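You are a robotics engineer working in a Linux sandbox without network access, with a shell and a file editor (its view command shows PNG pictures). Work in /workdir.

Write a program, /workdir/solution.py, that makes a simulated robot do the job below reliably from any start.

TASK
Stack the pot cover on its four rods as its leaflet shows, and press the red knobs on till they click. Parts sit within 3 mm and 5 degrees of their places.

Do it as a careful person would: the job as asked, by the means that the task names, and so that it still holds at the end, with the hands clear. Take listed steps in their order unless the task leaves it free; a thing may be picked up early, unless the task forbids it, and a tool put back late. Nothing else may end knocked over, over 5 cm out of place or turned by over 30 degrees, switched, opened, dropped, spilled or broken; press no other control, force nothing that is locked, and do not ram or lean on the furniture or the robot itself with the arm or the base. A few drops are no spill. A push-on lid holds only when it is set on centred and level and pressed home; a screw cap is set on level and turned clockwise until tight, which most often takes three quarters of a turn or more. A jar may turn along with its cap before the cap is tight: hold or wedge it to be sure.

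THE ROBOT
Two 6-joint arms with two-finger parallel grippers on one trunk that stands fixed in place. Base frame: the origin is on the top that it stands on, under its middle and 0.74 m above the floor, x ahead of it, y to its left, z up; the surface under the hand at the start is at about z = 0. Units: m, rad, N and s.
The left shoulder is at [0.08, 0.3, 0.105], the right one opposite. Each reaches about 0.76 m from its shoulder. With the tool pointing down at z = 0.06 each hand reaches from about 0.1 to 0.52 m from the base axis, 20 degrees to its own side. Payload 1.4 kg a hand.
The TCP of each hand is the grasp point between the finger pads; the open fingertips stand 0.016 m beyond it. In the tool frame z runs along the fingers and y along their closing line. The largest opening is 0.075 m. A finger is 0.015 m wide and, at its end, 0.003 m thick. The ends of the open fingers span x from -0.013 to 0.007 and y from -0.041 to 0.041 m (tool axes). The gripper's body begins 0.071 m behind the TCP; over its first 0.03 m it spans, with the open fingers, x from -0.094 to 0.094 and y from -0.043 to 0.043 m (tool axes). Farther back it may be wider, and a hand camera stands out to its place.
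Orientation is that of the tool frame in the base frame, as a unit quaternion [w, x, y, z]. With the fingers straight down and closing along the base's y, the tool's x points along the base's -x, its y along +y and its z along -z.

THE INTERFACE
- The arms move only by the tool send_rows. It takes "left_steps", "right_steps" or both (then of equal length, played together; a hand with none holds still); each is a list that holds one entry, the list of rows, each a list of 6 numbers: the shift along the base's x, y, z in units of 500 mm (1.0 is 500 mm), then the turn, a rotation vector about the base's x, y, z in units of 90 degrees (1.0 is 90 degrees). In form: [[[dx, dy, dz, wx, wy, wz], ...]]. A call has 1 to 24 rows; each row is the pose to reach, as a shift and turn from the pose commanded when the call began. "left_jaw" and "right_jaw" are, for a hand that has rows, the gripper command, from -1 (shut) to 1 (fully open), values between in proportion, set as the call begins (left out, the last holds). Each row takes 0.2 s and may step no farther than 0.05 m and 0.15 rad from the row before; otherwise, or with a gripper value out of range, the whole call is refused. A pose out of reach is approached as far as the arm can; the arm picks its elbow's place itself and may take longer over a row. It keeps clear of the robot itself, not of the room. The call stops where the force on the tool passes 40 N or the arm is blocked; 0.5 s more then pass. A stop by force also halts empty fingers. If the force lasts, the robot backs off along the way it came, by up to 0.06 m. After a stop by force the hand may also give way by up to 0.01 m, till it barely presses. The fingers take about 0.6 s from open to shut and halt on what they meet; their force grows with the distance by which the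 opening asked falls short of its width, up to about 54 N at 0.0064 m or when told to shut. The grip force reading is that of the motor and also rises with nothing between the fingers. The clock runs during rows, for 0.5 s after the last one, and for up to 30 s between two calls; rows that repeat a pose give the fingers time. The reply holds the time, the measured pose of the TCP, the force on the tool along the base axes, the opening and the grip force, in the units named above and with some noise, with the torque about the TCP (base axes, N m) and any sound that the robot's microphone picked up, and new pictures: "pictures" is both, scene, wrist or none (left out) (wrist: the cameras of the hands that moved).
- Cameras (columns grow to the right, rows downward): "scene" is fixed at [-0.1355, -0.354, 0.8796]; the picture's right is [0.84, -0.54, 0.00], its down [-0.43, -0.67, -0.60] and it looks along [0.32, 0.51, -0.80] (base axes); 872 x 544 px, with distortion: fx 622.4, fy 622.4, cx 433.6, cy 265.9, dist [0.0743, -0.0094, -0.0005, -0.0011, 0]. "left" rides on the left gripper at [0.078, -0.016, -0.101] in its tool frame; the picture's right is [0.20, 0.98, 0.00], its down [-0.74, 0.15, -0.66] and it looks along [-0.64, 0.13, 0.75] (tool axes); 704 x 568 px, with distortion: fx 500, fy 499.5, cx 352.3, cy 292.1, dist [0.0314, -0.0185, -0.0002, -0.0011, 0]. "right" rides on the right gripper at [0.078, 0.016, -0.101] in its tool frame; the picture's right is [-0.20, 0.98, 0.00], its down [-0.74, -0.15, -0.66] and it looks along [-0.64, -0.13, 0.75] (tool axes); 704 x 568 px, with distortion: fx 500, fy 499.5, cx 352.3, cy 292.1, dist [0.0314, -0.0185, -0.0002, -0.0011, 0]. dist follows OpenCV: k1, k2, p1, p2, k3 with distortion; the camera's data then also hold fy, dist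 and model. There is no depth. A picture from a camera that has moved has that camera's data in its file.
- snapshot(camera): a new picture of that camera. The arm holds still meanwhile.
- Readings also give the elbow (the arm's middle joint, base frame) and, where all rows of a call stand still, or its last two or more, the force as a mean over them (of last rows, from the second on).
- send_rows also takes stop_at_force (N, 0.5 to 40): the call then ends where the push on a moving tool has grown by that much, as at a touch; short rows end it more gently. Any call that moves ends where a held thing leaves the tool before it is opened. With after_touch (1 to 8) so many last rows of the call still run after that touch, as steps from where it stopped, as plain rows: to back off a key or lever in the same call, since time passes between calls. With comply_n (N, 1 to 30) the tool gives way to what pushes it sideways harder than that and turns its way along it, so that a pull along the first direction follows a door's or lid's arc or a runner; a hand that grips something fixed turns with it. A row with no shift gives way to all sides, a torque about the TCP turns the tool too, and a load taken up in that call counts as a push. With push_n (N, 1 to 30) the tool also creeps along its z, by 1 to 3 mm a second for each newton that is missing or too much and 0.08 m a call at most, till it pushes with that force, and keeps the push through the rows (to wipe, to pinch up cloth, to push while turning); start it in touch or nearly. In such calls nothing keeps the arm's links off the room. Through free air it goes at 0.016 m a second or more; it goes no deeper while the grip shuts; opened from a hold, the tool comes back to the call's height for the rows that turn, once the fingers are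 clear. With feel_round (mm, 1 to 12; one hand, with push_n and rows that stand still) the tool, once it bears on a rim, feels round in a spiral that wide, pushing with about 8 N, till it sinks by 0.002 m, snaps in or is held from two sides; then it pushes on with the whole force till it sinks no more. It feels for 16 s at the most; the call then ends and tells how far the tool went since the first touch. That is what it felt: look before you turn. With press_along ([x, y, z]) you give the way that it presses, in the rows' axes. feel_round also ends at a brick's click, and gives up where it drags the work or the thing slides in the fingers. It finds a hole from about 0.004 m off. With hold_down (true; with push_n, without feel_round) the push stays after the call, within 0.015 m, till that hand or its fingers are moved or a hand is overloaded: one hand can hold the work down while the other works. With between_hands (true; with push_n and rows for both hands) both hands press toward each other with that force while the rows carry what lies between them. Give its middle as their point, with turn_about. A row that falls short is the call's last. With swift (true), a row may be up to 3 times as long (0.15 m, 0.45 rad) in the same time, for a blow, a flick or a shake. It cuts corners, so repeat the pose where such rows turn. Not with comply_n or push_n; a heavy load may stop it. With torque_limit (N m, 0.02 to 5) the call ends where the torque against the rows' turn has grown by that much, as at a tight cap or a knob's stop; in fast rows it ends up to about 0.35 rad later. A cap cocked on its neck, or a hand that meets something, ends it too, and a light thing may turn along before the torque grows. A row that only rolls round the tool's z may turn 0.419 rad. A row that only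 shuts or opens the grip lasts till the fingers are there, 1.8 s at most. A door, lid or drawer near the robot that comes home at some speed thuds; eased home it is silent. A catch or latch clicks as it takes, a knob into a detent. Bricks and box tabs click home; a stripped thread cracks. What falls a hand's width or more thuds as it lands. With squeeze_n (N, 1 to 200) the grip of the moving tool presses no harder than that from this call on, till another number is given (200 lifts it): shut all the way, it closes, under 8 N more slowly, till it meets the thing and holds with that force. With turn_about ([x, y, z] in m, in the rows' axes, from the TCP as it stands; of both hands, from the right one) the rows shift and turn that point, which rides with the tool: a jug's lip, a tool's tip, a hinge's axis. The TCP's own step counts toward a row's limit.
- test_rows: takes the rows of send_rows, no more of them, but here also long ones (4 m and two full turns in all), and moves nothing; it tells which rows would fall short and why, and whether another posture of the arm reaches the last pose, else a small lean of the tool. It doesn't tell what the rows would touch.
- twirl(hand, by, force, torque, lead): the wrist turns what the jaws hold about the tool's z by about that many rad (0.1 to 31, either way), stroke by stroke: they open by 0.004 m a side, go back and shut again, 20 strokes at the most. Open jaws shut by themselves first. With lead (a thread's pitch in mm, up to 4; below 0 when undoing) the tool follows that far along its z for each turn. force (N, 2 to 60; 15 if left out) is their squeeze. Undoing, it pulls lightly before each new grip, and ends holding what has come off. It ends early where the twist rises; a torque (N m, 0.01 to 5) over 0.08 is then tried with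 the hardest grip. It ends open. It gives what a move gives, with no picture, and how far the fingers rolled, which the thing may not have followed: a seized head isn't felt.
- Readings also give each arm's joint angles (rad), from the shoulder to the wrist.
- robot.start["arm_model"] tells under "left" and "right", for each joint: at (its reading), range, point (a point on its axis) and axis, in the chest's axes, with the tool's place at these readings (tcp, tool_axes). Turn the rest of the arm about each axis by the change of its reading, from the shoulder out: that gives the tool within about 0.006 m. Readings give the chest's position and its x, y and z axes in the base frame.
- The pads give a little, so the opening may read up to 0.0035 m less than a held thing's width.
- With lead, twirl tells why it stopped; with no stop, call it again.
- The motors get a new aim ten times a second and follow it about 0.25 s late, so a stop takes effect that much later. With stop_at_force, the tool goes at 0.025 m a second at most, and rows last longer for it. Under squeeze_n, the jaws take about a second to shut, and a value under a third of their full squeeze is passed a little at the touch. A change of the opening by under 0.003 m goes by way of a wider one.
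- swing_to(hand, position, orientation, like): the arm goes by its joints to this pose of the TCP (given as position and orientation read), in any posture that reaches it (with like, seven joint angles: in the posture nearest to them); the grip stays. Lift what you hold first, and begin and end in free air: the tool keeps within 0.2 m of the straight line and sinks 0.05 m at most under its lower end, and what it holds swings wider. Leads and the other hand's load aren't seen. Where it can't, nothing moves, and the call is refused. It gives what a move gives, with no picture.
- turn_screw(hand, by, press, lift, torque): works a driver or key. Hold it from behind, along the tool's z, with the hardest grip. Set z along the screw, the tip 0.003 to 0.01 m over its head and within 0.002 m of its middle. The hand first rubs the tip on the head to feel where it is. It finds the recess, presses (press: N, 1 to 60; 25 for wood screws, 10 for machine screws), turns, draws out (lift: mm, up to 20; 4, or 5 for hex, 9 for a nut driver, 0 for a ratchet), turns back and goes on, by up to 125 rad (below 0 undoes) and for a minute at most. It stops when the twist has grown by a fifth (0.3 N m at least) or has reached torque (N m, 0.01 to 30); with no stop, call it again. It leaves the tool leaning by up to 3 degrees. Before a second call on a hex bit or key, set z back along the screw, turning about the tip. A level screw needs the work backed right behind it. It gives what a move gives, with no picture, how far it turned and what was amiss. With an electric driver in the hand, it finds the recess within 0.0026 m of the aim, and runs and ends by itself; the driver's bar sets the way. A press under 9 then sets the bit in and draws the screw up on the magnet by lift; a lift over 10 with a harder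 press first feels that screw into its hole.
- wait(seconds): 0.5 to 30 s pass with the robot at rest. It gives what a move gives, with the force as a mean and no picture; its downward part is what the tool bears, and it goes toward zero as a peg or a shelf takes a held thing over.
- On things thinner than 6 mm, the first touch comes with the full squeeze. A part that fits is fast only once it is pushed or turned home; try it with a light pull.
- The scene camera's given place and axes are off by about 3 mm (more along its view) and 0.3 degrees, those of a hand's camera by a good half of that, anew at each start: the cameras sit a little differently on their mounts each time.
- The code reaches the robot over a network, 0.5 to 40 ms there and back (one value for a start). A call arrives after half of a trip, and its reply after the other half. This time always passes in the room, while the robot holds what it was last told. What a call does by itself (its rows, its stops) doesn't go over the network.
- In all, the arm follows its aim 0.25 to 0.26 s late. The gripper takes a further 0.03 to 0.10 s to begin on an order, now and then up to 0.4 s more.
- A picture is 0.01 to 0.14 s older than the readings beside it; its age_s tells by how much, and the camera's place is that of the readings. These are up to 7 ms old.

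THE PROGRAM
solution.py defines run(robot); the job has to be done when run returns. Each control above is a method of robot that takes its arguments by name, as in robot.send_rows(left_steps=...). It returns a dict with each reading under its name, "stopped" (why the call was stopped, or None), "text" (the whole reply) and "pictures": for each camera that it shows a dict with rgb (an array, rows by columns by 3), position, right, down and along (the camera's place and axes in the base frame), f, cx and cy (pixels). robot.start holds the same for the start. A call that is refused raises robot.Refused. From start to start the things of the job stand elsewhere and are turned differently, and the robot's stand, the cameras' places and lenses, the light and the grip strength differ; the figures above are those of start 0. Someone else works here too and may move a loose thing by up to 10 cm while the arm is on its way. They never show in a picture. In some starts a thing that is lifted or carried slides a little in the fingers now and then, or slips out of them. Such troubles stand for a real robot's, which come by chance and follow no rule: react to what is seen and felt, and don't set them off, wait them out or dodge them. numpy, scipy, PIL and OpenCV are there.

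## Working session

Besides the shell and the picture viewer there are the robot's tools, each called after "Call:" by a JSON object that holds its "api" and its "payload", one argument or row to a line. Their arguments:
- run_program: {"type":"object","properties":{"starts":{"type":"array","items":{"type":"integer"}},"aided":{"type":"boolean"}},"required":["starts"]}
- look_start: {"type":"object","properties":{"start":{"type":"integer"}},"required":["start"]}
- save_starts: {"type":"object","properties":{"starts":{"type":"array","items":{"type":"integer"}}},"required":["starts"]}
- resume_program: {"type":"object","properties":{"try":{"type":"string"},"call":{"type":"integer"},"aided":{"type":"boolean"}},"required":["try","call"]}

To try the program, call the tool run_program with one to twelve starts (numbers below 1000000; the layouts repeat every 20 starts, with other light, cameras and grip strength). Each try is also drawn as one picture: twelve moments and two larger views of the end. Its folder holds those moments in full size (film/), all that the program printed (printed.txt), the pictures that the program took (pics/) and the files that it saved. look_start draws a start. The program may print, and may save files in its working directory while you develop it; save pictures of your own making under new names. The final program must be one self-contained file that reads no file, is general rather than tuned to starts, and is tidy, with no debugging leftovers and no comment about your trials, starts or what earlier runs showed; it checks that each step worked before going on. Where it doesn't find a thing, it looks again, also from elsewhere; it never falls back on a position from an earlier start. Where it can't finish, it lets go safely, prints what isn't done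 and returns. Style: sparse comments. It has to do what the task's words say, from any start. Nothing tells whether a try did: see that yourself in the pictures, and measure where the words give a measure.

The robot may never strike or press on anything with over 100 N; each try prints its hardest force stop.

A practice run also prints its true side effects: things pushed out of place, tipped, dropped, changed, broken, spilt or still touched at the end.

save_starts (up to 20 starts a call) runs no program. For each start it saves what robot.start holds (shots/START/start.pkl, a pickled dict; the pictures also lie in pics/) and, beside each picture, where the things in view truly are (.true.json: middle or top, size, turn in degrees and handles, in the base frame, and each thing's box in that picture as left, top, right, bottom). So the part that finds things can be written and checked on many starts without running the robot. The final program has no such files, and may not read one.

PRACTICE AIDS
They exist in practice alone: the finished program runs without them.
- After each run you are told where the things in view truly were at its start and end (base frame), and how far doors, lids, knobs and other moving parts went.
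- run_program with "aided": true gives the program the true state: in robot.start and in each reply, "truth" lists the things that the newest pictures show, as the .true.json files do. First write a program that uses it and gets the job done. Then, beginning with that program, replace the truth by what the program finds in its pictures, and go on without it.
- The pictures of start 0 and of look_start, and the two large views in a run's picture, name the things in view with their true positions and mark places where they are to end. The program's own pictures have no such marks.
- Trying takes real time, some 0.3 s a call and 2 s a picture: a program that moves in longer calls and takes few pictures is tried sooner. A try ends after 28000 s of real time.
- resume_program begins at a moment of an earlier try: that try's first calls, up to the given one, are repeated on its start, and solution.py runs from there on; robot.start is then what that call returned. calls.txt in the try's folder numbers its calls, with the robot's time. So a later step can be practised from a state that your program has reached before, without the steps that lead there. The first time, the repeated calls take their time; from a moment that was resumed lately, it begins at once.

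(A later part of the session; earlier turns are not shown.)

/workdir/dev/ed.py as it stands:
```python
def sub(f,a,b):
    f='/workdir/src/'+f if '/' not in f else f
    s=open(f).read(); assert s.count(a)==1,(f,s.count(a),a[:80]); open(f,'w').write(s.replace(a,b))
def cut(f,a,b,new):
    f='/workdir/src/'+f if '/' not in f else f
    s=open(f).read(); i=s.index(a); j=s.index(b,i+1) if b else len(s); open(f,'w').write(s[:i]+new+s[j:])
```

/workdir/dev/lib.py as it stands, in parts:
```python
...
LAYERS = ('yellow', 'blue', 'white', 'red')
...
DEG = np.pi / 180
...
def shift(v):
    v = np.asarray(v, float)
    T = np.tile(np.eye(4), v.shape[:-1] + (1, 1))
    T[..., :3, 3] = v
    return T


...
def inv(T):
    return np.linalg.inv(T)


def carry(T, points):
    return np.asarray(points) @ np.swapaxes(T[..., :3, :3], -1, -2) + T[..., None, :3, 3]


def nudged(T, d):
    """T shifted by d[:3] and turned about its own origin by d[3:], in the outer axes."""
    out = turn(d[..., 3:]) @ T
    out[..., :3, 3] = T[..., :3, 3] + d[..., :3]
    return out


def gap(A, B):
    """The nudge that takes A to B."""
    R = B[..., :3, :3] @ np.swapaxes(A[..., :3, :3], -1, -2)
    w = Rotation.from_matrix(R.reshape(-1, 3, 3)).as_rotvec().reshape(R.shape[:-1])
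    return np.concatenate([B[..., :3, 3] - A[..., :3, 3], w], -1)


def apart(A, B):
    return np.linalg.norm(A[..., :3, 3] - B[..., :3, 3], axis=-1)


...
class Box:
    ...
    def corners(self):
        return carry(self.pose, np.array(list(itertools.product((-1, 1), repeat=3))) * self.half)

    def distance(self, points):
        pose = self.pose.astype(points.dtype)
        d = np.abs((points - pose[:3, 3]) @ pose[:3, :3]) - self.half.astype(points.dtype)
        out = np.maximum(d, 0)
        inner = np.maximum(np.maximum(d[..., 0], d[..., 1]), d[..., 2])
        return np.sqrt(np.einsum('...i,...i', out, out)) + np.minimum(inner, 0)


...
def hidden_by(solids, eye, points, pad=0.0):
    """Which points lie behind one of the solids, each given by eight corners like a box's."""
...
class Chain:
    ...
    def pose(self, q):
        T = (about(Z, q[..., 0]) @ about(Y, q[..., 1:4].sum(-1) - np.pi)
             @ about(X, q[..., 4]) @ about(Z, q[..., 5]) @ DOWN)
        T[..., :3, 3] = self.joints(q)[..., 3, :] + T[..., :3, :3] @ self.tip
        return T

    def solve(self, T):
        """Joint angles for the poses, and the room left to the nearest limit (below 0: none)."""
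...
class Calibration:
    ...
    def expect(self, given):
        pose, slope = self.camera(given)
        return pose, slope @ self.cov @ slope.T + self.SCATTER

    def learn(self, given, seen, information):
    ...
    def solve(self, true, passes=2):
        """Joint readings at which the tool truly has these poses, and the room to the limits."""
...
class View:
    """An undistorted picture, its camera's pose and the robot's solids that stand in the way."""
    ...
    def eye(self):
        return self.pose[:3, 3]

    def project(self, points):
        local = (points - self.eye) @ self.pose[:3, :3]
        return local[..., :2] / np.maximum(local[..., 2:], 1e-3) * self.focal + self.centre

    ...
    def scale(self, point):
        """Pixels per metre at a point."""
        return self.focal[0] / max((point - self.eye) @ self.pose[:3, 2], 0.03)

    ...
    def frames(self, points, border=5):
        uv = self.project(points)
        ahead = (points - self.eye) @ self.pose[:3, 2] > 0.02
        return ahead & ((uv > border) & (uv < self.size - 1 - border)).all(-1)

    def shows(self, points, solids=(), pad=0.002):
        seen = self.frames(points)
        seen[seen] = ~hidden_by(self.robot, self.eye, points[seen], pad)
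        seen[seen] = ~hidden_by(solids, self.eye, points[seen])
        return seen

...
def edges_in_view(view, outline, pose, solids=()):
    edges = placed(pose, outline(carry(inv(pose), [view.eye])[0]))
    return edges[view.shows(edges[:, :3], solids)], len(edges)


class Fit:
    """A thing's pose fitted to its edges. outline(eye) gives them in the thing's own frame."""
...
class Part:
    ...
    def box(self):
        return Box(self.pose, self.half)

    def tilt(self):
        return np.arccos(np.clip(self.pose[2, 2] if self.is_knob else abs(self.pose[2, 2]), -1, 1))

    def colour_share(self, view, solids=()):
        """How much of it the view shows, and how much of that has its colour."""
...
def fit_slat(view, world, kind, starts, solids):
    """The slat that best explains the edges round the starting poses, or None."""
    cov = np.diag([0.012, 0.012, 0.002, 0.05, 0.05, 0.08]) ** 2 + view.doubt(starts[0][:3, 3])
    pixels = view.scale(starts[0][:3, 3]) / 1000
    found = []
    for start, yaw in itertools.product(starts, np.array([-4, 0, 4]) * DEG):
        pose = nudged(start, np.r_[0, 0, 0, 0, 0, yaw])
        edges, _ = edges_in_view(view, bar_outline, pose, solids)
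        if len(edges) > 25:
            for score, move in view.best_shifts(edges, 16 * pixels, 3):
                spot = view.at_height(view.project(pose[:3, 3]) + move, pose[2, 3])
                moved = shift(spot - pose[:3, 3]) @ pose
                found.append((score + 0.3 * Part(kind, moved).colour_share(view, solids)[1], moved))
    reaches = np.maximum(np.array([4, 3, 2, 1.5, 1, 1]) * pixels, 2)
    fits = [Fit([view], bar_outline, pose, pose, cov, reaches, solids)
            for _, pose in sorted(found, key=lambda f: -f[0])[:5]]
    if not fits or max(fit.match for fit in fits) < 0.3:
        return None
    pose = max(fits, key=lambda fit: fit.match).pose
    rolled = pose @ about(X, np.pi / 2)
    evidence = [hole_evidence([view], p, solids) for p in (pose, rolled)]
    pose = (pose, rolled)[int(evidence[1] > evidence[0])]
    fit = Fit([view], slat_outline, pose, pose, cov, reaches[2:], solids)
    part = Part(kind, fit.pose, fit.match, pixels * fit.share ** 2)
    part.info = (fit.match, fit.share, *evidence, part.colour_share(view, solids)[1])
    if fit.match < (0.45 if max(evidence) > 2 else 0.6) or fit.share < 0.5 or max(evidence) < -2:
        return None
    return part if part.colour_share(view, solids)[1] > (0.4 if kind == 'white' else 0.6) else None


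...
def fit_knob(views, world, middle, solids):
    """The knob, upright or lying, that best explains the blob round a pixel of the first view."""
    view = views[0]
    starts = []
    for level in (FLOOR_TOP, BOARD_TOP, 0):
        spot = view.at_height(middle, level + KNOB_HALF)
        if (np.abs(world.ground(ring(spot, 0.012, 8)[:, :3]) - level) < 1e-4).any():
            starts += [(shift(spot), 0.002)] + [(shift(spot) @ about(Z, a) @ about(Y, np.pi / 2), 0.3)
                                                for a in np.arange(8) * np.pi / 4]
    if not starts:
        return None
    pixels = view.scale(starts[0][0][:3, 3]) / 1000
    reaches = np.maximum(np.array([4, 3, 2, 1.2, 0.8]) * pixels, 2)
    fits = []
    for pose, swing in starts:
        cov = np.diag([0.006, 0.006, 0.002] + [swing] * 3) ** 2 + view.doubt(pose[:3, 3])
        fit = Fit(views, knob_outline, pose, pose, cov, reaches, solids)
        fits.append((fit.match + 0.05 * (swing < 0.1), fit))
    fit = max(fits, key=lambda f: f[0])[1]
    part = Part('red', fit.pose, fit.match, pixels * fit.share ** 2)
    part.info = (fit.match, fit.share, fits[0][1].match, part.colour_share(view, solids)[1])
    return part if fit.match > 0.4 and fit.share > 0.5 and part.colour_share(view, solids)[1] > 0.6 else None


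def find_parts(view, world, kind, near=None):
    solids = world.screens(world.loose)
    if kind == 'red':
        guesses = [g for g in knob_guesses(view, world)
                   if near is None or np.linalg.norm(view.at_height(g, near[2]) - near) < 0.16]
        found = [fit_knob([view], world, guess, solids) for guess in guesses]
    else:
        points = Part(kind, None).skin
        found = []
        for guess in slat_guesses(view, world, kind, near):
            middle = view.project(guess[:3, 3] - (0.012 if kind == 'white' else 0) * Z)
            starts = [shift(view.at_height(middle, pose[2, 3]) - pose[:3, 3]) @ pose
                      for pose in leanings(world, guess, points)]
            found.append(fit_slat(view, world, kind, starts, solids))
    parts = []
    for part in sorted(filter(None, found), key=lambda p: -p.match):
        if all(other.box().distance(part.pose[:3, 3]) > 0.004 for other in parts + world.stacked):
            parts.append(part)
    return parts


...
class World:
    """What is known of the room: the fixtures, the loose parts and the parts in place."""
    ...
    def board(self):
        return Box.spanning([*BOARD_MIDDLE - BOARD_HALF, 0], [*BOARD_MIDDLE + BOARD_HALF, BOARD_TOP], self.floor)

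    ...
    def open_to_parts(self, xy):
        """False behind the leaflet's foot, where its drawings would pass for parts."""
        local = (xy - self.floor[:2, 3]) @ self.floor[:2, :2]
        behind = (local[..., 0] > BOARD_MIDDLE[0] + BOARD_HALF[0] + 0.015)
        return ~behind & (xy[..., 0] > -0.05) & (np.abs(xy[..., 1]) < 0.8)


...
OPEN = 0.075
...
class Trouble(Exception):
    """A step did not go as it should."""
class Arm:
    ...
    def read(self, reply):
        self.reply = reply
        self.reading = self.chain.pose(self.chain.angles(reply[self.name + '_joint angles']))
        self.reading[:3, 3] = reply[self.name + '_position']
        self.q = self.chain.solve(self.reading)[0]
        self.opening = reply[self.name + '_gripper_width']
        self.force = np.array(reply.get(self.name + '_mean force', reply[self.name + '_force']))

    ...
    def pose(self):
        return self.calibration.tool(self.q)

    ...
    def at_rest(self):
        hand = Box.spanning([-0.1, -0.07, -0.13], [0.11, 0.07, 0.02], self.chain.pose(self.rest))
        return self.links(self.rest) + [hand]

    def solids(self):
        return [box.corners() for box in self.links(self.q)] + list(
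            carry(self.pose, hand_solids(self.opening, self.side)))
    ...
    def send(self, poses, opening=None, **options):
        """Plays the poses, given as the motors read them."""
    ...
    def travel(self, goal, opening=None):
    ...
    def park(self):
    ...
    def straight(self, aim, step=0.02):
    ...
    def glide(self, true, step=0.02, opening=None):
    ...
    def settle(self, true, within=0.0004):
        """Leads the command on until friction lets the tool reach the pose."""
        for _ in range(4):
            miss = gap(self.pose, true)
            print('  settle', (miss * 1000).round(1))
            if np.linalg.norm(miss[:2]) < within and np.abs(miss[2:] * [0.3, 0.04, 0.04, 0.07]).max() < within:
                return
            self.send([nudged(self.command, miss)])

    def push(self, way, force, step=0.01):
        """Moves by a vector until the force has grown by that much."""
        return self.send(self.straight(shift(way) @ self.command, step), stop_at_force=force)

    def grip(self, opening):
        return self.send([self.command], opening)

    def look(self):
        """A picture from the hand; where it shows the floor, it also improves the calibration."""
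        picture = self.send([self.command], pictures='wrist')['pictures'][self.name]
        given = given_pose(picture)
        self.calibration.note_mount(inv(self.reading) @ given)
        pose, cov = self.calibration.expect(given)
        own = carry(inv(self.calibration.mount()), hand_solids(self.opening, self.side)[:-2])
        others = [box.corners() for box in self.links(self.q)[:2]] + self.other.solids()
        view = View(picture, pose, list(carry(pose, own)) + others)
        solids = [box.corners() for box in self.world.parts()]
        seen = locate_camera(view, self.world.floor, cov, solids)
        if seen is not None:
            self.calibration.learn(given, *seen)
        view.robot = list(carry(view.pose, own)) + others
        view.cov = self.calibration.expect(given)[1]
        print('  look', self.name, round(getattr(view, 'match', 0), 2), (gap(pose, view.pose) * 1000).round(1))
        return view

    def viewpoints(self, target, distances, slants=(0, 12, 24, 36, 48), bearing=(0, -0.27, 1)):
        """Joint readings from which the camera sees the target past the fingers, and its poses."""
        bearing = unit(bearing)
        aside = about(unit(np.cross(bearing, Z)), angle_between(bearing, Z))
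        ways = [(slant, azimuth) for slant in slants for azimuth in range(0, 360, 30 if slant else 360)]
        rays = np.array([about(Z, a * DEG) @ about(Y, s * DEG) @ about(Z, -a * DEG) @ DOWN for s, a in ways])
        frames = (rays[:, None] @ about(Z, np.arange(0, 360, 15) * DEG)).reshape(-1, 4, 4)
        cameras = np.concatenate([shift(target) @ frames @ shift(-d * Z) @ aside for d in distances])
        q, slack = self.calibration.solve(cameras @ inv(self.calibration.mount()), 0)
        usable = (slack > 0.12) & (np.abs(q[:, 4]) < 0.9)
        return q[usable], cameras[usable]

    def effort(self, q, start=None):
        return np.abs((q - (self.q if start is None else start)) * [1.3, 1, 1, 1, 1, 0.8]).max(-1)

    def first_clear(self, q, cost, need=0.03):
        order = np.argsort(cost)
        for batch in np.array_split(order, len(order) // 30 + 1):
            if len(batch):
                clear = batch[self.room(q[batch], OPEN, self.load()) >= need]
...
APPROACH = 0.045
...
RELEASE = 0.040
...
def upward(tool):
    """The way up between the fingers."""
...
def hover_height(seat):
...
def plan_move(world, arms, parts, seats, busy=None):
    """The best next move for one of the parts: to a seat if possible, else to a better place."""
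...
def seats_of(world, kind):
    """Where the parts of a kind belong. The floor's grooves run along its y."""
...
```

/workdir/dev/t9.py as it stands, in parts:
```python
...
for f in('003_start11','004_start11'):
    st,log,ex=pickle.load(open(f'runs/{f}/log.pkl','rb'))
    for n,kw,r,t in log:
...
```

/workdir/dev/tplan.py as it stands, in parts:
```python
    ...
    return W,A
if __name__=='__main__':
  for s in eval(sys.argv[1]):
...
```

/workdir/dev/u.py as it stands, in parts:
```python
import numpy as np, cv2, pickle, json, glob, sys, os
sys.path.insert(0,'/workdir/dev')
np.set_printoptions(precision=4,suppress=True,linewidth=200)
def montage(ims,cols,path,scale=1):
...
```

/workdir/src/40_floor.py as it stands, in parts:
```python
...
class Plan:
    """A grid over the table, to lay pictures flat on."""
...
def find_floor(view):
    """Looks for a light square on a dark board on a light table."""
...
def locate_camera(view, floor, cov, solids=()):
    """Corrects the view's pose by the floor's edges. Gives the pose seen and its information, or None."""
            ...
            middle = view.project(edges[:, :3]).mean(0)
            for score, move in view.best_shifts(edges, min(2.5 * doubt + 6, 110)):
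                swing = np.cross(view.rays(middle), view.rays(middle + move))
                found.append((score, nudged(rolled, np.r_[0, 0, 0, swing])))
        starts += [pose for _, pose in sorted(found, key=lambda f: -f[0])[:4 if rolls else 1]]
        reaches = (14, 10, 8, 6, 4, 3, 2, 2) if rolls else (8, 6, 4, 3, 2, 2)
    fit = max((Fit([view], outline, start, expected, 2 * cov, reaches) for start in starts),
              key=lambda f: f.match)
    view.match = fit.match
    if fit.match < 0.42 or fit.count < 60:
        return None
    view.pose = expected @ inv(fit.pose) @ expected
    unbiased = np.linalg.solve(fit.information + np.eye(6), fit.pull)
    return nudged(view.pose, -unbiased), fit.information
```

View /workdir/start0/pics/000_scene.png

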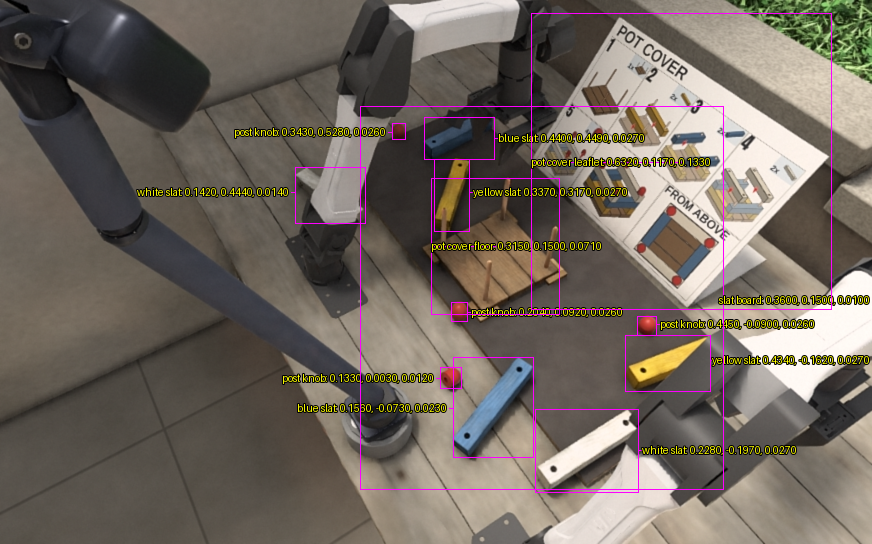

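```bash
cd /workdir && cat > dev/build.py <<'EOF'
"""python3 dev/build.py [dev|final|extra files]"""
import glob,sys
src='\n\n'.join(open(f).read() for f in sorted(glob.glob('/workdir/src/*.py')))
hooks=open('/workdir/dev/hooks.py').read()
open('/workdir/dev/lib.py','w').write(src+'\n\n'+hooks)
if len(sys.argv)>1:
    if sys.argv[1]=='final':
        out=''.join(l for l in src.splitlines(True) if not l.rstrip().endswith('# DBG'))
    else:
        out=src+'\n\n'+hooks+''.join('\n\n'+open(f).read() for f in sys.argv[1:] if f!='dev')
    open('/workdir/solution.py','w').write(out)
EOF
cat > dev/hooks.py <<'EOF'
import pickle, time, traceback
np.set_printoptions(precision=4,suppress=True,linewidth=200)
class Rec:
    """Development wrapper: logs every call."""
    now=None
    def __init__(s, robot):
        s.r=robot; s.start=robot.start; s.Refused=robot.Refused; s.log=[]; s.t0=time.time(); s.wait=0
        s.lines=[]; s.views=[]; s.t=0; Rec.now=s; s.npic=0
    def __getattr__(s,name):
        def call(**kw):
            t=time.time(); r=getattr(s.r,name)(**kw); s.wait+=time.time()-t
            s.t=r.get('time_s',s.t); s.last=r
            s.log.append((name,kw,r,time.time()-t))
            if r.get('stopped'): trace('   stopped:',r['stopped'])
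            for k in r:
                if 'sound' in k or 'heard' in k: trace('   sound:',k,r[k])
            return r
        return call
    def save(s,extra=None):
        pickle.dump((s.start,s.log,s.views),open('log.pkl','wb'))
        open('trace.txt','w').write('\n'.join(s.lines)+'\n')
        print('real',round(time.time()-s.t0),'waiting',round(s.wait),'sim',round(s.t),'calls',len(s.log),'views',len(s.views))
VERBOSE=[False]
def trace(*a):
    s=Rec.now
    line=(f'[{len(s.log)} t={s.t:.0f}] ' if s else '')+' '.join(str(round(x,4)) if isinstance(x,float) else str(x) for x in a)
    if s: s.lines.append(line)
    if VERBOSE[0]: print(line)
def mm(d): return (np.asarray(d)*1000).round(1)
def brief(p): return f'{p.kind} {mm(p.pose[:3,3])} yaw {np.arctan2(p.pose[1,0],p.pose[0,0])/DEG:.0f} tilt {p.tilt()/DEG:.0f} m {p.match:.2f} s {p.sharpness:.2f}'
def keep_view(view,world,name,arm=None):
    s=Rec.now
    if s is None: return
    s.views.append(dict(call=len(s.log),cam=name,pose=view.pose,cov=view.cov,robot=np.array(view.robot),floor=world.floor,
        loose=[(p.kind,p.pose) for p in world.loose],stacked=[(p.kind,p.pose) for p in world.stacked],
        held=None if arm is None or arm.held is None else (arm.held.kind,arm.in_hand),
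        mount=None if arm is None else arm.calibration.mount(),opening=None if arm is None else arm.opening))
if 'run' in globals():
    _run=run
    def run(robot):
        robot=Rec(robot)
        try: _run(robot)
        except Exception: print(traceback.format_exc()[-1500:])
        finally: robot.save()
EOF
cat > src/75_survey.py <<'EOF'
# ---------------------------------------------------------------- keeping track of the parts

class Survey:
    """Keeps the loose parts up to date and knows where a missing one may still lie."""

    def __init__(self, robot, world, arms):
        self.robot, self.world, self.arms = robot, world, arms
        self.scene_pose = None
        self.refuted = []
        self.plan = Plan(0.03, (0.03, -0.69), (0.58, 0.7))
        self.spots = np.dstack([self.plan.xy, np.full(self.plan.xy.shape[:2], 0.03)]).reshape(-1, 3)
        self.unseen = np.ones(len(self.spots))

    def scene(self):
        picture = self.robot.snapshot(camera='scene')['pictures']['scene']
        return View(picture, self.scene_pose, [solid for arm in self.arms for solid in arm.solids()])

    def find_cover(self):
        world = self.world
        world.floor = find_floor(self.scene())
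        for arm in self.arms:
            arm.park()
        for _ in range(3):
            view = self.scene()
            floor = find_floor(view)
            if floor is not None:
                world.floor = floor
                break
        if world.floor is None:
            raise Trouble('the floor of the cover was not found')
        locate_camera(view, world.floor, view.cov)
        self.scene_pose = view.pose
        off_board = np.maximum(world.board().distance(self.spots) - 0.08, 0)
        self.unseen = np.exp(-off_board / 0.04) * world.open_to_parts(self.spots[:, :2])
        trace('floor', world.floor[:3, 3])  # DBG
        keep_view(view, world, 'scene')  # DBG
        self.take_in(view)

    def calibrate(self, arm):
        """Looks at the floor from postures that differ as much as possible."""
        visited = []
        while len(arm.calibration.sights) < 5 and len(visited) < 9:
            q, _ = arm.viewpoints(self.world.floor[:3, 3] + 0.05 * Z, (0.26, 0.36))
            q = q[(arm.chain.pose(q)[:, 2, 3] > 0.14) & (np.abs(q[:, 5]) < 1.7)]
            novelty = [np.linalg.norm((q - v) * [2, 2, 2, 1.5, 1.5, 0.7], axis=1) for v in visited]
            k = arm.first_clear(q, 0.2 * arm.effort(q) - np.min(novelty or [0], 0))
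            if k is None:
                break
            visited.append(q[k])
            arm.travel(q[k], OPEN)
            self.take_in(arm.look())

    def known(self, kind):
        return [part for part in self.world.loose if part.kind == kind]

    def missing(self, kind):
        placed = sum(part.kind == kind for part in self.world.stacked)
        return len(seats_of(self.world, kind)) - placed

    def suspect(self, point, radius=0.12):
        self.unseen += np.exp(-0.5 * np.sum((self.spots - point)[:, :2] ** 2, 1) / radius ** 2)

    def forget(self, part):
        trace('  forget', brief(part))  # DBG
        self.world.loose.remove(part)
        self.suspect(part.pose[:3, 3])

    def take_in(self, view):
        """Updates the loose parts by a view, and gives those that it showed."""
        world, shown = self.world, []
        for kind in filter(self.missing, LAYERS):
            for found in find_parts(view, world, kind):
                same = [part for part in self.known(kind) if part not in shown
                        and part.box().distance(found.pose[:3, 3]) < 0.008 / min(part.sharpness, found.sharpness, 1)]
                part = min(same, key=lambda p: apart(p.pose, found.pose), default=None)
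                trace('    found', brief(found), 'new' if part is None else mm(found.pose[:3, 3] - part.pose[:3, 3]))  # DBG
                if part is None:
                    if any(other.kind == kind and apart(other.pose, found.pose) < 0.01
                           and found.sharpness < 1.5 * other.sharpness for other in self.refuted):
                        continue
                    part = found
                    world.loose.append(part)
                elif found.sharpness > 0.7 * part.sharpness or apart(part.pose, found.pose) > 0.025:
                    part.pose, part.match, part.sharpness = found.pose, found.match, found.sharpness
                shown.append(part)
        for part in list(world.loose):
            if part not in shown:
                share, colour = part.colour_share(view, world.screens([part]))
                if not self.missing(part.kind) or (share > 0.7 and colour < 0.15):
                    self.forget(part)
        sharpness = view.focal[0] / np.linalg.norm(self.spots - view.eye, axis=1) / 1000
        covered = view.shows(self.spots, world.screens(), 0.02) & view.frames(self.spots, 40)
        self.unseen *= 1 - covered * np.minimum(0.6 + 0.2 * sharpness, 0.92)
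        return shown

    def overview(self):
        for arm in self.arms:
            arm.park()
        view = self.scene()
        keep_view(view, self.world, 'scene')  # DBG
        self.take_in(view)

    def search(self):
        """Looks from a hand at the place where a missing part is likeliest."""
        mass = ndimage.gaussian_filter(self.unseen.reshape(self.plan.xy.shape[:2]), 1.5, mode='constant')
        target = self.spots[(mass.ravel() * self.unseen).argmax()]
        self.unseen *= 1 - 0.5 * np.exp(-np.sum((self.spots - target) ** 2, 1) / 0.08 ** 2)
        trace('search', target)  # DBG
        options = []
        for arm in self.arms:
            q, cameras = arm.viewpoints(target, (0.3, 0.38))
            if len(q):
                screens = self.world.screens() + [box.corners() for box in arm.other.at_rest() + arm.at_rest()[:1]]
                cost = 0.3 * arm.effort(q) + 2 * cameras[:, 2, 2] + 3 * hidden_by(screens, target, cameras[:, :3, 3])
                k = arm.first_clear(q, cost)
                if k is not None:
                    options.append((cost[k], arm, q[k]))
        if options:
            _, arm, q = min(options, key=lambda option: option[0])
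            arm.travel(q, OPEN)
            self.take_in(arm.look())

    def inspect(self, arm, part, posture):
        """Looks at a part from close by, in about the given posture. True if it is still there."""
        q, _ = arm.viewpoints(part.pose[:3, 3], (0.19, 0.24) if part.is_knob else (0.24, 0.28), bearing=(0, -0.15, 1))
        k = arm.first_clear(q, np.linalg.norm(q - posture, axis=1), 0.02)
        if k is None:
            raise Trouble(f'the {part.name} cannot be seen from close by')
        arm.travel(q[k], OPEN)
        was = Part(part.kind, part.pose, part.match, part.sharpness)
        part.sharpness = min(part.sharpness, 1)
        if part in self.take_in(arm.look()):
            return True
        self.refuted.append(was)
        if part in self.world.loose:
            self.forget(part)
        return False
EOF
cat > src/80_task.py <<'EOF'
# ---------------------------------------------------------------- the job

class Job:
    def __init__(self, robot):
        self.robot = robot
        self.world = World()
        self.arms = left, right = [Arm(robot, name, self.world) for name in ('left', 'right')]
        left.other, right.other = right, left
        self.survey = Survey(robot, self.world, self.arms)
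        self.busy = None

    def choose(self, kind, seats):
        """The next move, for a part that has just been seen from close by."""
        parts = self.survey.known(kind)
        for _ in range(3):
            move = plan_move(self.world, self.arms, parts, seats, self.busy)
            if move is None:
                raise Trouble(f'no way to take the {parts[0].name}')
            trace('plan', move.arm.name, brief(move.part), 'seat' if move.seat else 'relay', 'lean', round(np.arctan2(move.grip[0, 2], -move.grip[2, 2]) / DEG), 'cost', move.cost, move.goal[:3, 3])  # DBG
            if parts == [move.part] and move.arm is self.busy and _:
                break
            self.busy, parts = move.arm, [move.part]
            posture = move.arm.calibration.solve(shift(APPROACH * Z) @ move.frame @ move.grip)[0]
            if not self.survey.inspect(move.arm, move.part, posture):
                raise Trouble(f'the {move.part.name} is not where it was seen')
        return move

    def pick(self, move):
        arm, part = move.arm, move.part
        tool = move.frame @ move.grip
        lift = shift(APPROACH * upward(tool))
        arm.travel(arm.calibration.solve(lift @ tool)[0], move.opening)
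        view = arm.look()
        fit = refit(view, part, part.pose, np.diag([0.002] * 3 + [0.02] * 3) ** 2, self.world.screens([part]))
        trace('  pre-grasp', fit.match, fit.share, mm(gap(part.pose, fit.pose)))  # DBG
        if fit.match < 0.4 or apart(fit.pose, part.pose) > 0.008:
            raise Trouble(f'the {part.name} has moved')
        tool = shift(fit.pose[:3, 3] - part.pose[:3, 3]) @ tool
        arm.glide(shift(0.03 * upward(tool)) @ tool)
        part.failures.append((arm.name, tool))
        if not arm.ease(tool, 12):
            arm.glide(lift @ tool)
            raise Trouble(f'the fingers met something beside the {part.name}')
        trace('  at grasp', mm(gap(arm.pose, tool)))  # DBG
        arm.grip(0)
        trace('  gripped', arm.opening, mm(gap(arm.pose, tool)), arm.force)  # DBG
        if abs(arm.opening - 2 * part.half[1]) > 0.005:
            arm.grip(move.opening)
            arm.glide(lift @ tool)
            raise Trouble(f'the grip missed the {part.name}')
        part.failures.pop()
        self.world.loose.remove(part)
        arm.held, arm.in_hand = part, inv(move.frame @ move.grip) @ part.pose
        move.goal = move.goal @ inv(move.frame) @ part.pose
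        arm.glide(lift @ tool, 0.012)

    def seat(self, move):
        arm, seat = move.arm, move.seat
        above = shift(hover_height(seat) * Z) @ move.goal
        arm.travel(arm.calibration.solve(shift(0.012 * Z) @ above @ inv(arm.in_hand))[0])
        arm.look()
        arm.glide(above @ inv(arm.in_hand))
        arm.look()
        arm.settle(above @ inv(arm.in_hand))
        tool = move.goal @ inv(arm.in_hand)
        if seat.is_knob:
            arm.ease(shift(-0.012 * Z) @ tool, 30, 1)
        else:
            arm.ease(tool, 12)
        trace('  seated', mm(gap(arm.pose, tool)), arm.force, arm.opening)  # DBG
        trace(arm.reply['text'])  # DBG
        arm.look()  # DBG
        arm.command = arm.reading
        arm.grip(RELEASE)
        arm.held = None
        self.world.stacked.append(seat)
        arm.glide(shift(0.012 * Z) @ above @ inv(arm.in_hand))
        arm.look()

    def lay_down(self, move):
        arm, part = move.arm, move.part
        tool = move.goal @ inv(arm.in_hand)
        lift = shift(APPROACH * upward(tool))
        arm.travel(arm.calibration.solve(lift @ tool)[0])
        arm.look()
        tool = move.goal @ inv(arm.in_hand)
        arm.ease(tool, 8)
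        arm.grip(RELEASE)
        arm.held, part.pose = None, move.goal
        self.world.loose.append(part)
        arm.glide(lift @ tool)

    def work(self):
        self.survey.find_cover()
        for arm in self.arms:
            self.survey.calibrate(arm)
        for _ in range(4):
            if all(len(self.survey.known(kind)) >= self.survey.missing(kind) for kind in LAYERS):
                break
            self.survey.search()
        troubles = 0
        for kind in LAYERS:
            seats = seats_of(self.world, kind)
            while seats and troubles < 8:
                try:
                    if not self.survey.known(kind):
                        troubles += 1
                        self.survey.search()
                        continue
                    move = self.choose(kind, seats)
                    self.pick(move)
                    if move.seat:
                        self.seat(move)
                        seats.remove(move.seat)
                    else:
                        self.lay_down(move)
                except Trouble as trouble:
                    troubles += 1
                    print(trouble)
                    trace('TROUBLE', trouble)  # DBG
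                    if any(arm.held for arm in self.arms):
                        return
        for arm in self.arms:
            arm.park()


def run(robot):
    Job(robot).work()
EOF
cat > /tmp/e.py <<'EOF'
import sys; sys.path.insert(0,'/workdir/dev')
from ed import *
sub('60_arm.py',"            print('  settle', (miss * 1000).round(1))\n","            trace('  settle', mm(miss))  # DBG\n")
cut('60_arm.py',"    def push(self","    def grip(",'''    def ease(self, true, force, tries=3):
        """Moves slowly to a pose. False if a push of that force halts the tool on its way."""
        aim = nudged(self.command, gap(self.reading, self.aim(true)))
        for _ in range(tries):
            before = self.reading
            reply = self.send(self.straight(aim, 0.01), stop_at_force=force)
            trace('  ease', mm(gap(self.pose, true)), self.force)  # DBG
            if not reply['stopped'] or apart(self.pose, true) < 0.002:
                return True
            if apart(before, self.reading) < 0.002:
                break
        return False

''')
cut('60_arm.py',"        solids = [box.corners() for box in self.world.parts()]\n        seen","    def viewpoints",'''        solids = [box.corners() for box in self.world.parts()]
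        if self.held is not None:
            self.check_hold(view)
            tool = pose @ inv(self.calibration.mount())
            solids.append(Box(tool @ self.in_hand, self.held.half + 0.001).corners())
        seen = locate_camera(view, self.world.floor, cov, solids)
        if seen is not None:
            before = self.calibration.mount()
            self.calibration.learn(given, *seen)
            if self.held is not None:
                self.in_hand = self.calibration.mount() @ inv(before) @ self.in_hand
        view.robot = list(carry(view.pose, own)) + others
        view.cov = self.calibration.expect(given)[1]
        trace('  look', len(Rec.now.views), self.name, seen is not None, round(getattr(view, 'match', 0), 2), mm(gap(pose, view.pose)))  # DBG
        keep_view(view, self.world, self.name, self)  # DBG
        return view

    def check_hold(self, view):
        """Measures how the part lies in the fingers."""
        tool = view.pose @ inv(self.calibration.mount())
        axes = np.kron(np.eye(2), tool[:3, :3])
        cov = axes @ np.diag([0.004, 0.002, 0.003, 0.02, 0.08, 0.02]) ** 2 @ axes.T
        fit = refit(view, self.held, tool @ self.in_hand, cov, self.world.screens())
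        trace('  in hand', fit.match, fit.share, mm(gap(self.in_hand, inv(tool) @ fit.pose)))  # DBG
        if fit.match > 0.4:
            self.in_hand = inv(tool) @ fit.pose

''')
sub('40_floor.py',"    view.match = fit.match\n","    view.match = fit.match  # DBG\n")
sub('45_parts.py',"*evidence, part.colour_share(view, solids)[1])\n","*evidence, part.colour_share(view, solids)[1])  # DBG\n")
sub('45_parts.py',"fits[0][1].match, part.colour_share(view, solids)[1])\n","fits[0][1].match, part.colour_share(view, solids)[1])  # DBG\n")
sub('45_parts.py',"def find_parts(",'''def refit(view, part, pose, cov, solids):
    """The fit of a part that is expected near a pose."""
    pixels = view.scale(pose[:3, 3]) / 1000
    reaches = np.maximum(np.array([4, 3, 2, 1.5, 1, 0.7, 0.7]) * pixels, 2)
    return max((Fit([view], part.outline, pose, pose, cov, reaches[k:], solids) for k in (0, 3)),
               key=lambda fit: fit.match)


def find_parts(''')
EOF
python3 /tmp/e.py && python3 dev/build.py dev && python3 dev/tplan.py "[3,4,8,9,15]"
```

```text
3 4 yR16:1.6 *yL24:1.6 yR16:1.8 bR16:0.1 bL32:1.9 wR24:0.9 wR8:1.6 rR20:0.1 rR20:0.1 rR10:0.3 rR30:0.5
4 3 yR16:1.4 *yL16:1.8 yR16:2.2 bR8:1.3 bL16:1.5 wL24:0.2 wR24:0.9 rR20:0.3 rR10:0.4 rR20:0.5
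8 3 yR16:1.6 yR16:1.4 bR16:0.6 bL32:2.0 wR24:0.7 *wR8:1.8 wR24:0.5 rR10:0.1 rR20:0.2 rR20:0.3 rR10:0.9
9 4 yR16:1.3 *yL16:1.6 yR16:1.9 bR16:0.2 bL24:1.2 wR16:1.0 wR32:1.3 rR20:0.1 rR20:0.1 rL30:0.9 rL50:1.6
15 4 *yL-8:1.2 yL16:1.2 *yR16:1.7 yL16:2.1 bL16:0.0 bR32:2.1 wL24:0.8 wL40:2.3 rL20:0.1 rL20:0.1 rL20:0.2 rL20:0.4
```

Call:
{"api": "run_program", "payload": {
  "starts": [8],
  "aided": true
}}

```text
start 8: the program ran to its end; ended at 86 s after 32 calls; force stops 0; side effects: none; picture: runs/005_start8/film.png
truly, at the start (base frame, m): yellow slat middle [0.201, 0.069, 0.027], turned -84.0 degrees; yellow slat middle [0.449, -0.493, 0.027], turned 138.0 degrees; blue slat middle [0.455, 0.197, 0.027], turned -44.0 degrees; blue slat middle [0.395, -0.31, 0.027], turned 0.0 degrees; white slat middle [0.456, -0.1, 0.027], turned -107.0 degrees; white slat middle [0.395, -0.375, 0.027], turned 0.0 degrees; post knob middle [0.303, 0.091, 0.026], turned 10.0 degrees; post knob middle [0.402, -0.261, 0.026], turned -157.0 degrees; post knob middle [0.201, -0.338, 0.026], turned -133.0 degrees; post knob middle [0.252, -0.347, 0.026], turned 104.0 degrees; slat board middle [0.36, -0.15, 0.01], turned -90.0 degrees; pot cover floor middle [0.315, -0.15, 0.071], turned -90.0 degrees; pot cover leaflet middle [0.636, -0.123, 0.133], turned -89.0 degrees
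truly, at the end (base frame, m): yellow slat middle [0.201, 0.069, 0.027], turned -84.0 degrees; yellow slat middle [0.449, -0.493, 0.027], turned 138.0 degrees; blue slat middle [0.455, 0.197, 0.027], turned -44.0 degrees; blue slat middle [0.395, -0.31, 0.027], turned 0.0 degrees; white slat middle [0.456, -0.1, 0.027], turned -107.0 degrees; white slat middle [0.395, -0.375, 0.027], turned 0.0 degrees; post knob middle [0.303, 0.091, 0.026], turned 10.0 degrees; post knob middle [0.402, -0.261, 0.026], turned -157.0 degrees; post knob middle [0.201, -0.338, 0.026], turned -133.0 degrees; post knob middle [0.252, -0.347, 0.026], turned 104.0 degrees; pot cover floor middle [0.315, -0.15, 0.071], turned -90.0 degrees; slat board middle [0.36, -0.15, 0.01], turned -90.0 degrees
no way to take the yellow slat
no way to take the yellow slat
no way to take the yellow slat
no way to take the yellow slat
no way to take the yellow slat
no way to take the yellow slat
no way to take the yellow slat
no way to take the yellow slat
real 128 waiting 112 sim 86 calls 32 views 11
```

```bash
cd /workdir; cat runs/005_start8/trace.txt | cut -c1-150
```

```text
[4 t=5] floor [ 0.3251 -0.1513  0.    ]
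[4 t=5]     found yellow [ 463.  -497.3   24.6] yaw 138 tilt 1 m 0.84 s 0.54 new
[4 t=5]     found blue [464.2 196.7  26.1] yaw 136 tilt 2 m 0.86 s 0.26 new
[4 t=5]     found blue [ 406.8 -312.1   25.3] yaw -0 tilt 1 m 0.75 s 0.48 new
[4 t=5]     found white [ 409.7 -380.7   22.1] yaw 0 tilt 2 m 0.85 s 0.57 new
[4 t=5]     found white [ 467.4 -101.7   24.7] yaw 74 tilt 1 m 0.76 s 0.58 new
[4 t=5]     found red [ 262.1 -347.9   27.1] yaw -0 tilt 0 m 0.87 s 0.61 new
[4 t=5]     found red [311.6  90.2  26.3] yaw -0 tilt 0 m 0.84 s 0.70 new
[4 t=5]     found red [ 216.4 -348.2   15.7] yaw -0 tilt 0 m 0.83 s 0.63 new
[4 t=5]     found red [ 412.5 -261.7   26.4] yaw 0 tilt 0 m 0.80 s 0.32 new
[6 t=11]   look 1 left True 0.76 [ -8.   -0.4   3.6 -24.1 -68.   18.8]
[6 t=11]     found yellow [ 474.6 -521.2   15. ] yaw 139 tilt 2 m 0.71 s 0.44 [ 11.6 -23.9  -9.6]
[6 t=11]     found white [ 407.1 -376.2   26.8] yaw -1 tilt 1 m 0.75 s 0.26 [-2.5  4.5  4.7]
[6 t=11]     found white [ 468.5 -102.1   24.7] yaw 72 tilt 1 m 0.73 s 1.06 [ 1.  -0.4 -0. ]
[6 t=11]     found red [ 408.  -256.9   24.8] yaw 142 tilt 89 m 0.68 s 0.33 [-4.5  4.8 -1.6]
[9 t=19]   look 2 left True 0.8 [-2.4 -6.1 -2.4 -8.6  2.4 -0.8]
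[9 t=19]     found yellow [ 461.4 -496.2   26.1] yaw 138 tilt 1 m 0.68 s 0.86 [-13.2  25.   11.1]
[9 t=19]     found red [ 263.1 -349.7   25.4] yaw 0 tilt 0 m 0.85 s 0.98 [ 1.  -1.7 -1.7]
[9 t=19]     found red [ 208.7 -353.7   14.5] yaw -0 tilt 0 m 0.80 s 0.98 [-7.8 -5.5 -1.2]
[9 t=19]     found red [ 413.  -261.8   25.5] yaw -93 tilt 85 m 0.54 s 0.55 [ 5.  -4.9  0.7]
[12 t=28]   look 3 left True 0.72 [ 0.3 -0.8  0.8 -2.2 -0.1 -3.5]
[12 t=28]     found yellow [207.   66.6  15.4] yaw 96 tilt 1 m 0.79 s 0.61 new
[12 t=28]     found white [ 466.6 -101.    25.6] yaw 73 tilt 2 m 0.83 s 0.59 [-1.8  1.1  1. ]
[12 t=28]     found white [ 406.1 -312.1   25.5] yaw 0 tilt 1 m 0.63 s 1.01 new
[14 t=32]   look 4 left True 0.79 [-0.2  0.2 -0.1  3.7  0.4 -1.2]
[14 t=32]     found white [ 466.4 -100.8   26.2] yaw 73 tilt 0 m 0.72 s 1.00 [-2.   1.3  1.6]
[14 t=32]     found white [ 407.5 -376.7   26.4] yaw -0 tilt 2 m 0.70 s 0.34 [-2.1  4.   4.3]
[14 t=32]     found white [ 499.  -123.8   27.3] yaw 89 tilt 39 m 0.69 s 0.84 new
[14 t=32]     found white [ 406.4 -311.2   26.5] yaw -0 tilt 0 m 0.68 s 0.75 [0.3 0.8 0.9]
[14 t=32]     found white [497.  -17.4  27.2] yaw 91 tilt 39 m 0.66 s 0.88 new
[14 t=32]     found red [ 412.9 -262.    25.6] yaw 0 tilt 0 m 0.81 s 1.13 [-0.1 -0.2  0.1]
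[17 t=40]   look 5 left True 0.85 [ 0.2  0.4 -0.4 -1.2  0.5  0.3]
[17 t=40]     found yellow [ 461.1 -496.2   26.1] yaw 138 tilt 1 m 0.67 s 0.80 [-0.3  0.   0.1]
[17 t=40]     found white [ 406.1 -377.8   26.1] yaw 1 tilt 2 m 0.71 s 0.88 [-3.5  2.8  4. ]
[17 t=40]     found red [ 208.  -357.5   14.9] yaw -0 tilt 0 m 0.84 s 0.95 [-0.7 -3.8  0.5]
[17 t=40]     found red [ 263.2 -349.4   25.6] yaw -0 tilt 0 m 0.82 s 0.94 [0.1 0.2 0.2]
[17 t=40]     found red [ 412.6 -262.    25.8] yaw -0 tilt 0 m 0.76 s 0.41 [-0.3 -0.   0.2]
[21 t=51]   look 6 right True 0.76 [  3.9  -5.2   2.9  -4.5 -39.8 -69.4]
[21 t=51]     found white [ 466.6 -100.    26.2] yaw 74 tilt 1 m 0.79 s 0.60 [ 0.1  0.8 -0. ]
[21 t=51]     found red [ 412.9 -261.9   25.2] yaw 0 tilt 0 m 0.81 s 1.08 [-0.   0.1 -0.4]
[24 t=61]   look 7 right True 0.78 [-7.8  1.2 -3.3  9.   2.2  1. ]
[24 t=61]     found yellow [217.5  83.4  14.7] yaw 94 tilt 0 m 0.59 s 0.38 [10.4 16.8 -0.8]
[24 t=61]     found white [465.5 -99.   26.9] yaw 76 tilt 2 m 0.62 s 0.91 [-0.9  1.8  0.7]
[24 t=61]     found red [311.9  90.   25.8] yaw -0 tilt 0 m 0.85 s 1.23 [ 0.3 -0.2 -0.4]
[27 t=70]   look 8 right True 0.76 [ -1.3  -1.2  -0.3   2.1 -10.9  -0.7]
[27 t=70]     found white [ 479.6 -125.4   32.6] yaw 91 tilt 33 m 0.63 s 0.33 [-19.5  -1.7   5.3]
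[27 t=70]     found white [ 402.3 -310.6   26.6] yaw -2 tilt 3 m 0.52 s 1.09 [-4.1  0.6  0.2]
[27 t=70]     found red [ 413.  -262.    25.2] yaw 0 tilt 0 m 0.79 s 1.42 [ 0.2 -0.1 -0. ]
[29 t=76]   look 9 right True 0.81 [ 2.5  1.9 -1.3  3.1 -0.3 -2.3]
[29 t=76]     found white [542.2 -15.9  27.2] yaw 93 tilt 34 m 0.68 s 0.61 new
[29 t=76]     found red [ 412.9 -261.8   25.7] yaw 0 tilt 0 m 0.75 s 1.84 [-0.1  0.2  0.5]
[31 t=82]   look 10 right True 0.82 [-0.4  0.8 -0.4  0.5  4.5 -0.2]
[31 t=82]     found yellow [ 463.3 -497.9   25.5] yaw 138 tilt 2 m 0.79 s 0.56 [ 2.2 -1.7 -0.6]
[31 t=82]     found white [ 409.  -380.3   24. ] yaw 1 tilt 2 m 0.78 s 1.15 [ 2.8 -2.5 -2.1]
[31 t=82]     found red [ 413.2 -262.2   25.3] yaw 0 tilt 0 m 0.75 s 1.33 [ 0.3 -0.4 -0.4]
[31 t=82] TROUBLE no way to take the yellow slat
[31 t=82] TROUBLE no way to take the yellow slat
[31 t=82] TROUBLE no way to take the yellow slat
[31 t=82] TROUBLE no way to take the yellow slat
[31 t=82] TROUBLE no way to take the yellow slat
[31 t=82] TROUBLE no way to take the yellow slat
[31 t=82] TROUBLE no way to take the yellow slat
[31 t=82] TROUBLE no way to take the yellow slat
```

```bash
cd /workdir && cat > dev/d.py <<'EOF'
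"""Dataset helpers."""
from u import *
from lib import *
import lib
def load(run):
    d=glob.glob(f'/workdir/runs/{run}*')[0]
    return pickle.load(open(d+'/log.pkl','rb'))
def mkview(log,v):
    reply=log[v['call']-1][2]
    view=View(reply['pictures'][v['cam']],v['pose'],v['robot']);view.cov=v['cov'];view.truth=reply.get('truth')
    W=World();W.floor=v['floor'];W.loose=[Part(k,p) for k,p in v['loose']];W.stacked=[Part(k,p) for k,p in v['stacked']]
    return view,W
def draw(im,v,part,c=(0,255,0),solids=()):
    e,_=edges_in_view(v,part.outline,part.pose,solids)
    for u in v.project(e[:,:3]): cv2.circle(im,tuple((u*4).round().astype(int)),4,c,-1,cv2.LINE_AA,2)
def img(v,label=None):
    im=v.image.astype(np.uint8).copy()
    if label is not None: cv2.putText(im,str(label),(8,30),0,1,(255,0,255),2)
    return im
if __name__=='__main__':
    st,log,views=load(sys.argv[1]);ims=[]
    for i in eval(sys.argv[2]):
        v,W=mkview(log,views[i]);im=img(v,i)
        if views[i]['held']: draw(im,v,Part(views[i]['held'][0],v.pose@inv(views[i]['mount'])@views[i]['held'][1]))
        ims.append(im)
    montage(ims,int(sys.argv[3]),'/tmp/m.png',float(sys.argv[4]))
EOF
python3 dev/d.py 005 "range(1,10)" 3 0.7; python3 dev/d.py 005 "[0]" 1 1; cp /tmp/m.png /tmp/m0.png;  python3 dev/d.py 005 "range(1,10)" 3 0.7
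```

```text
(no output)
```

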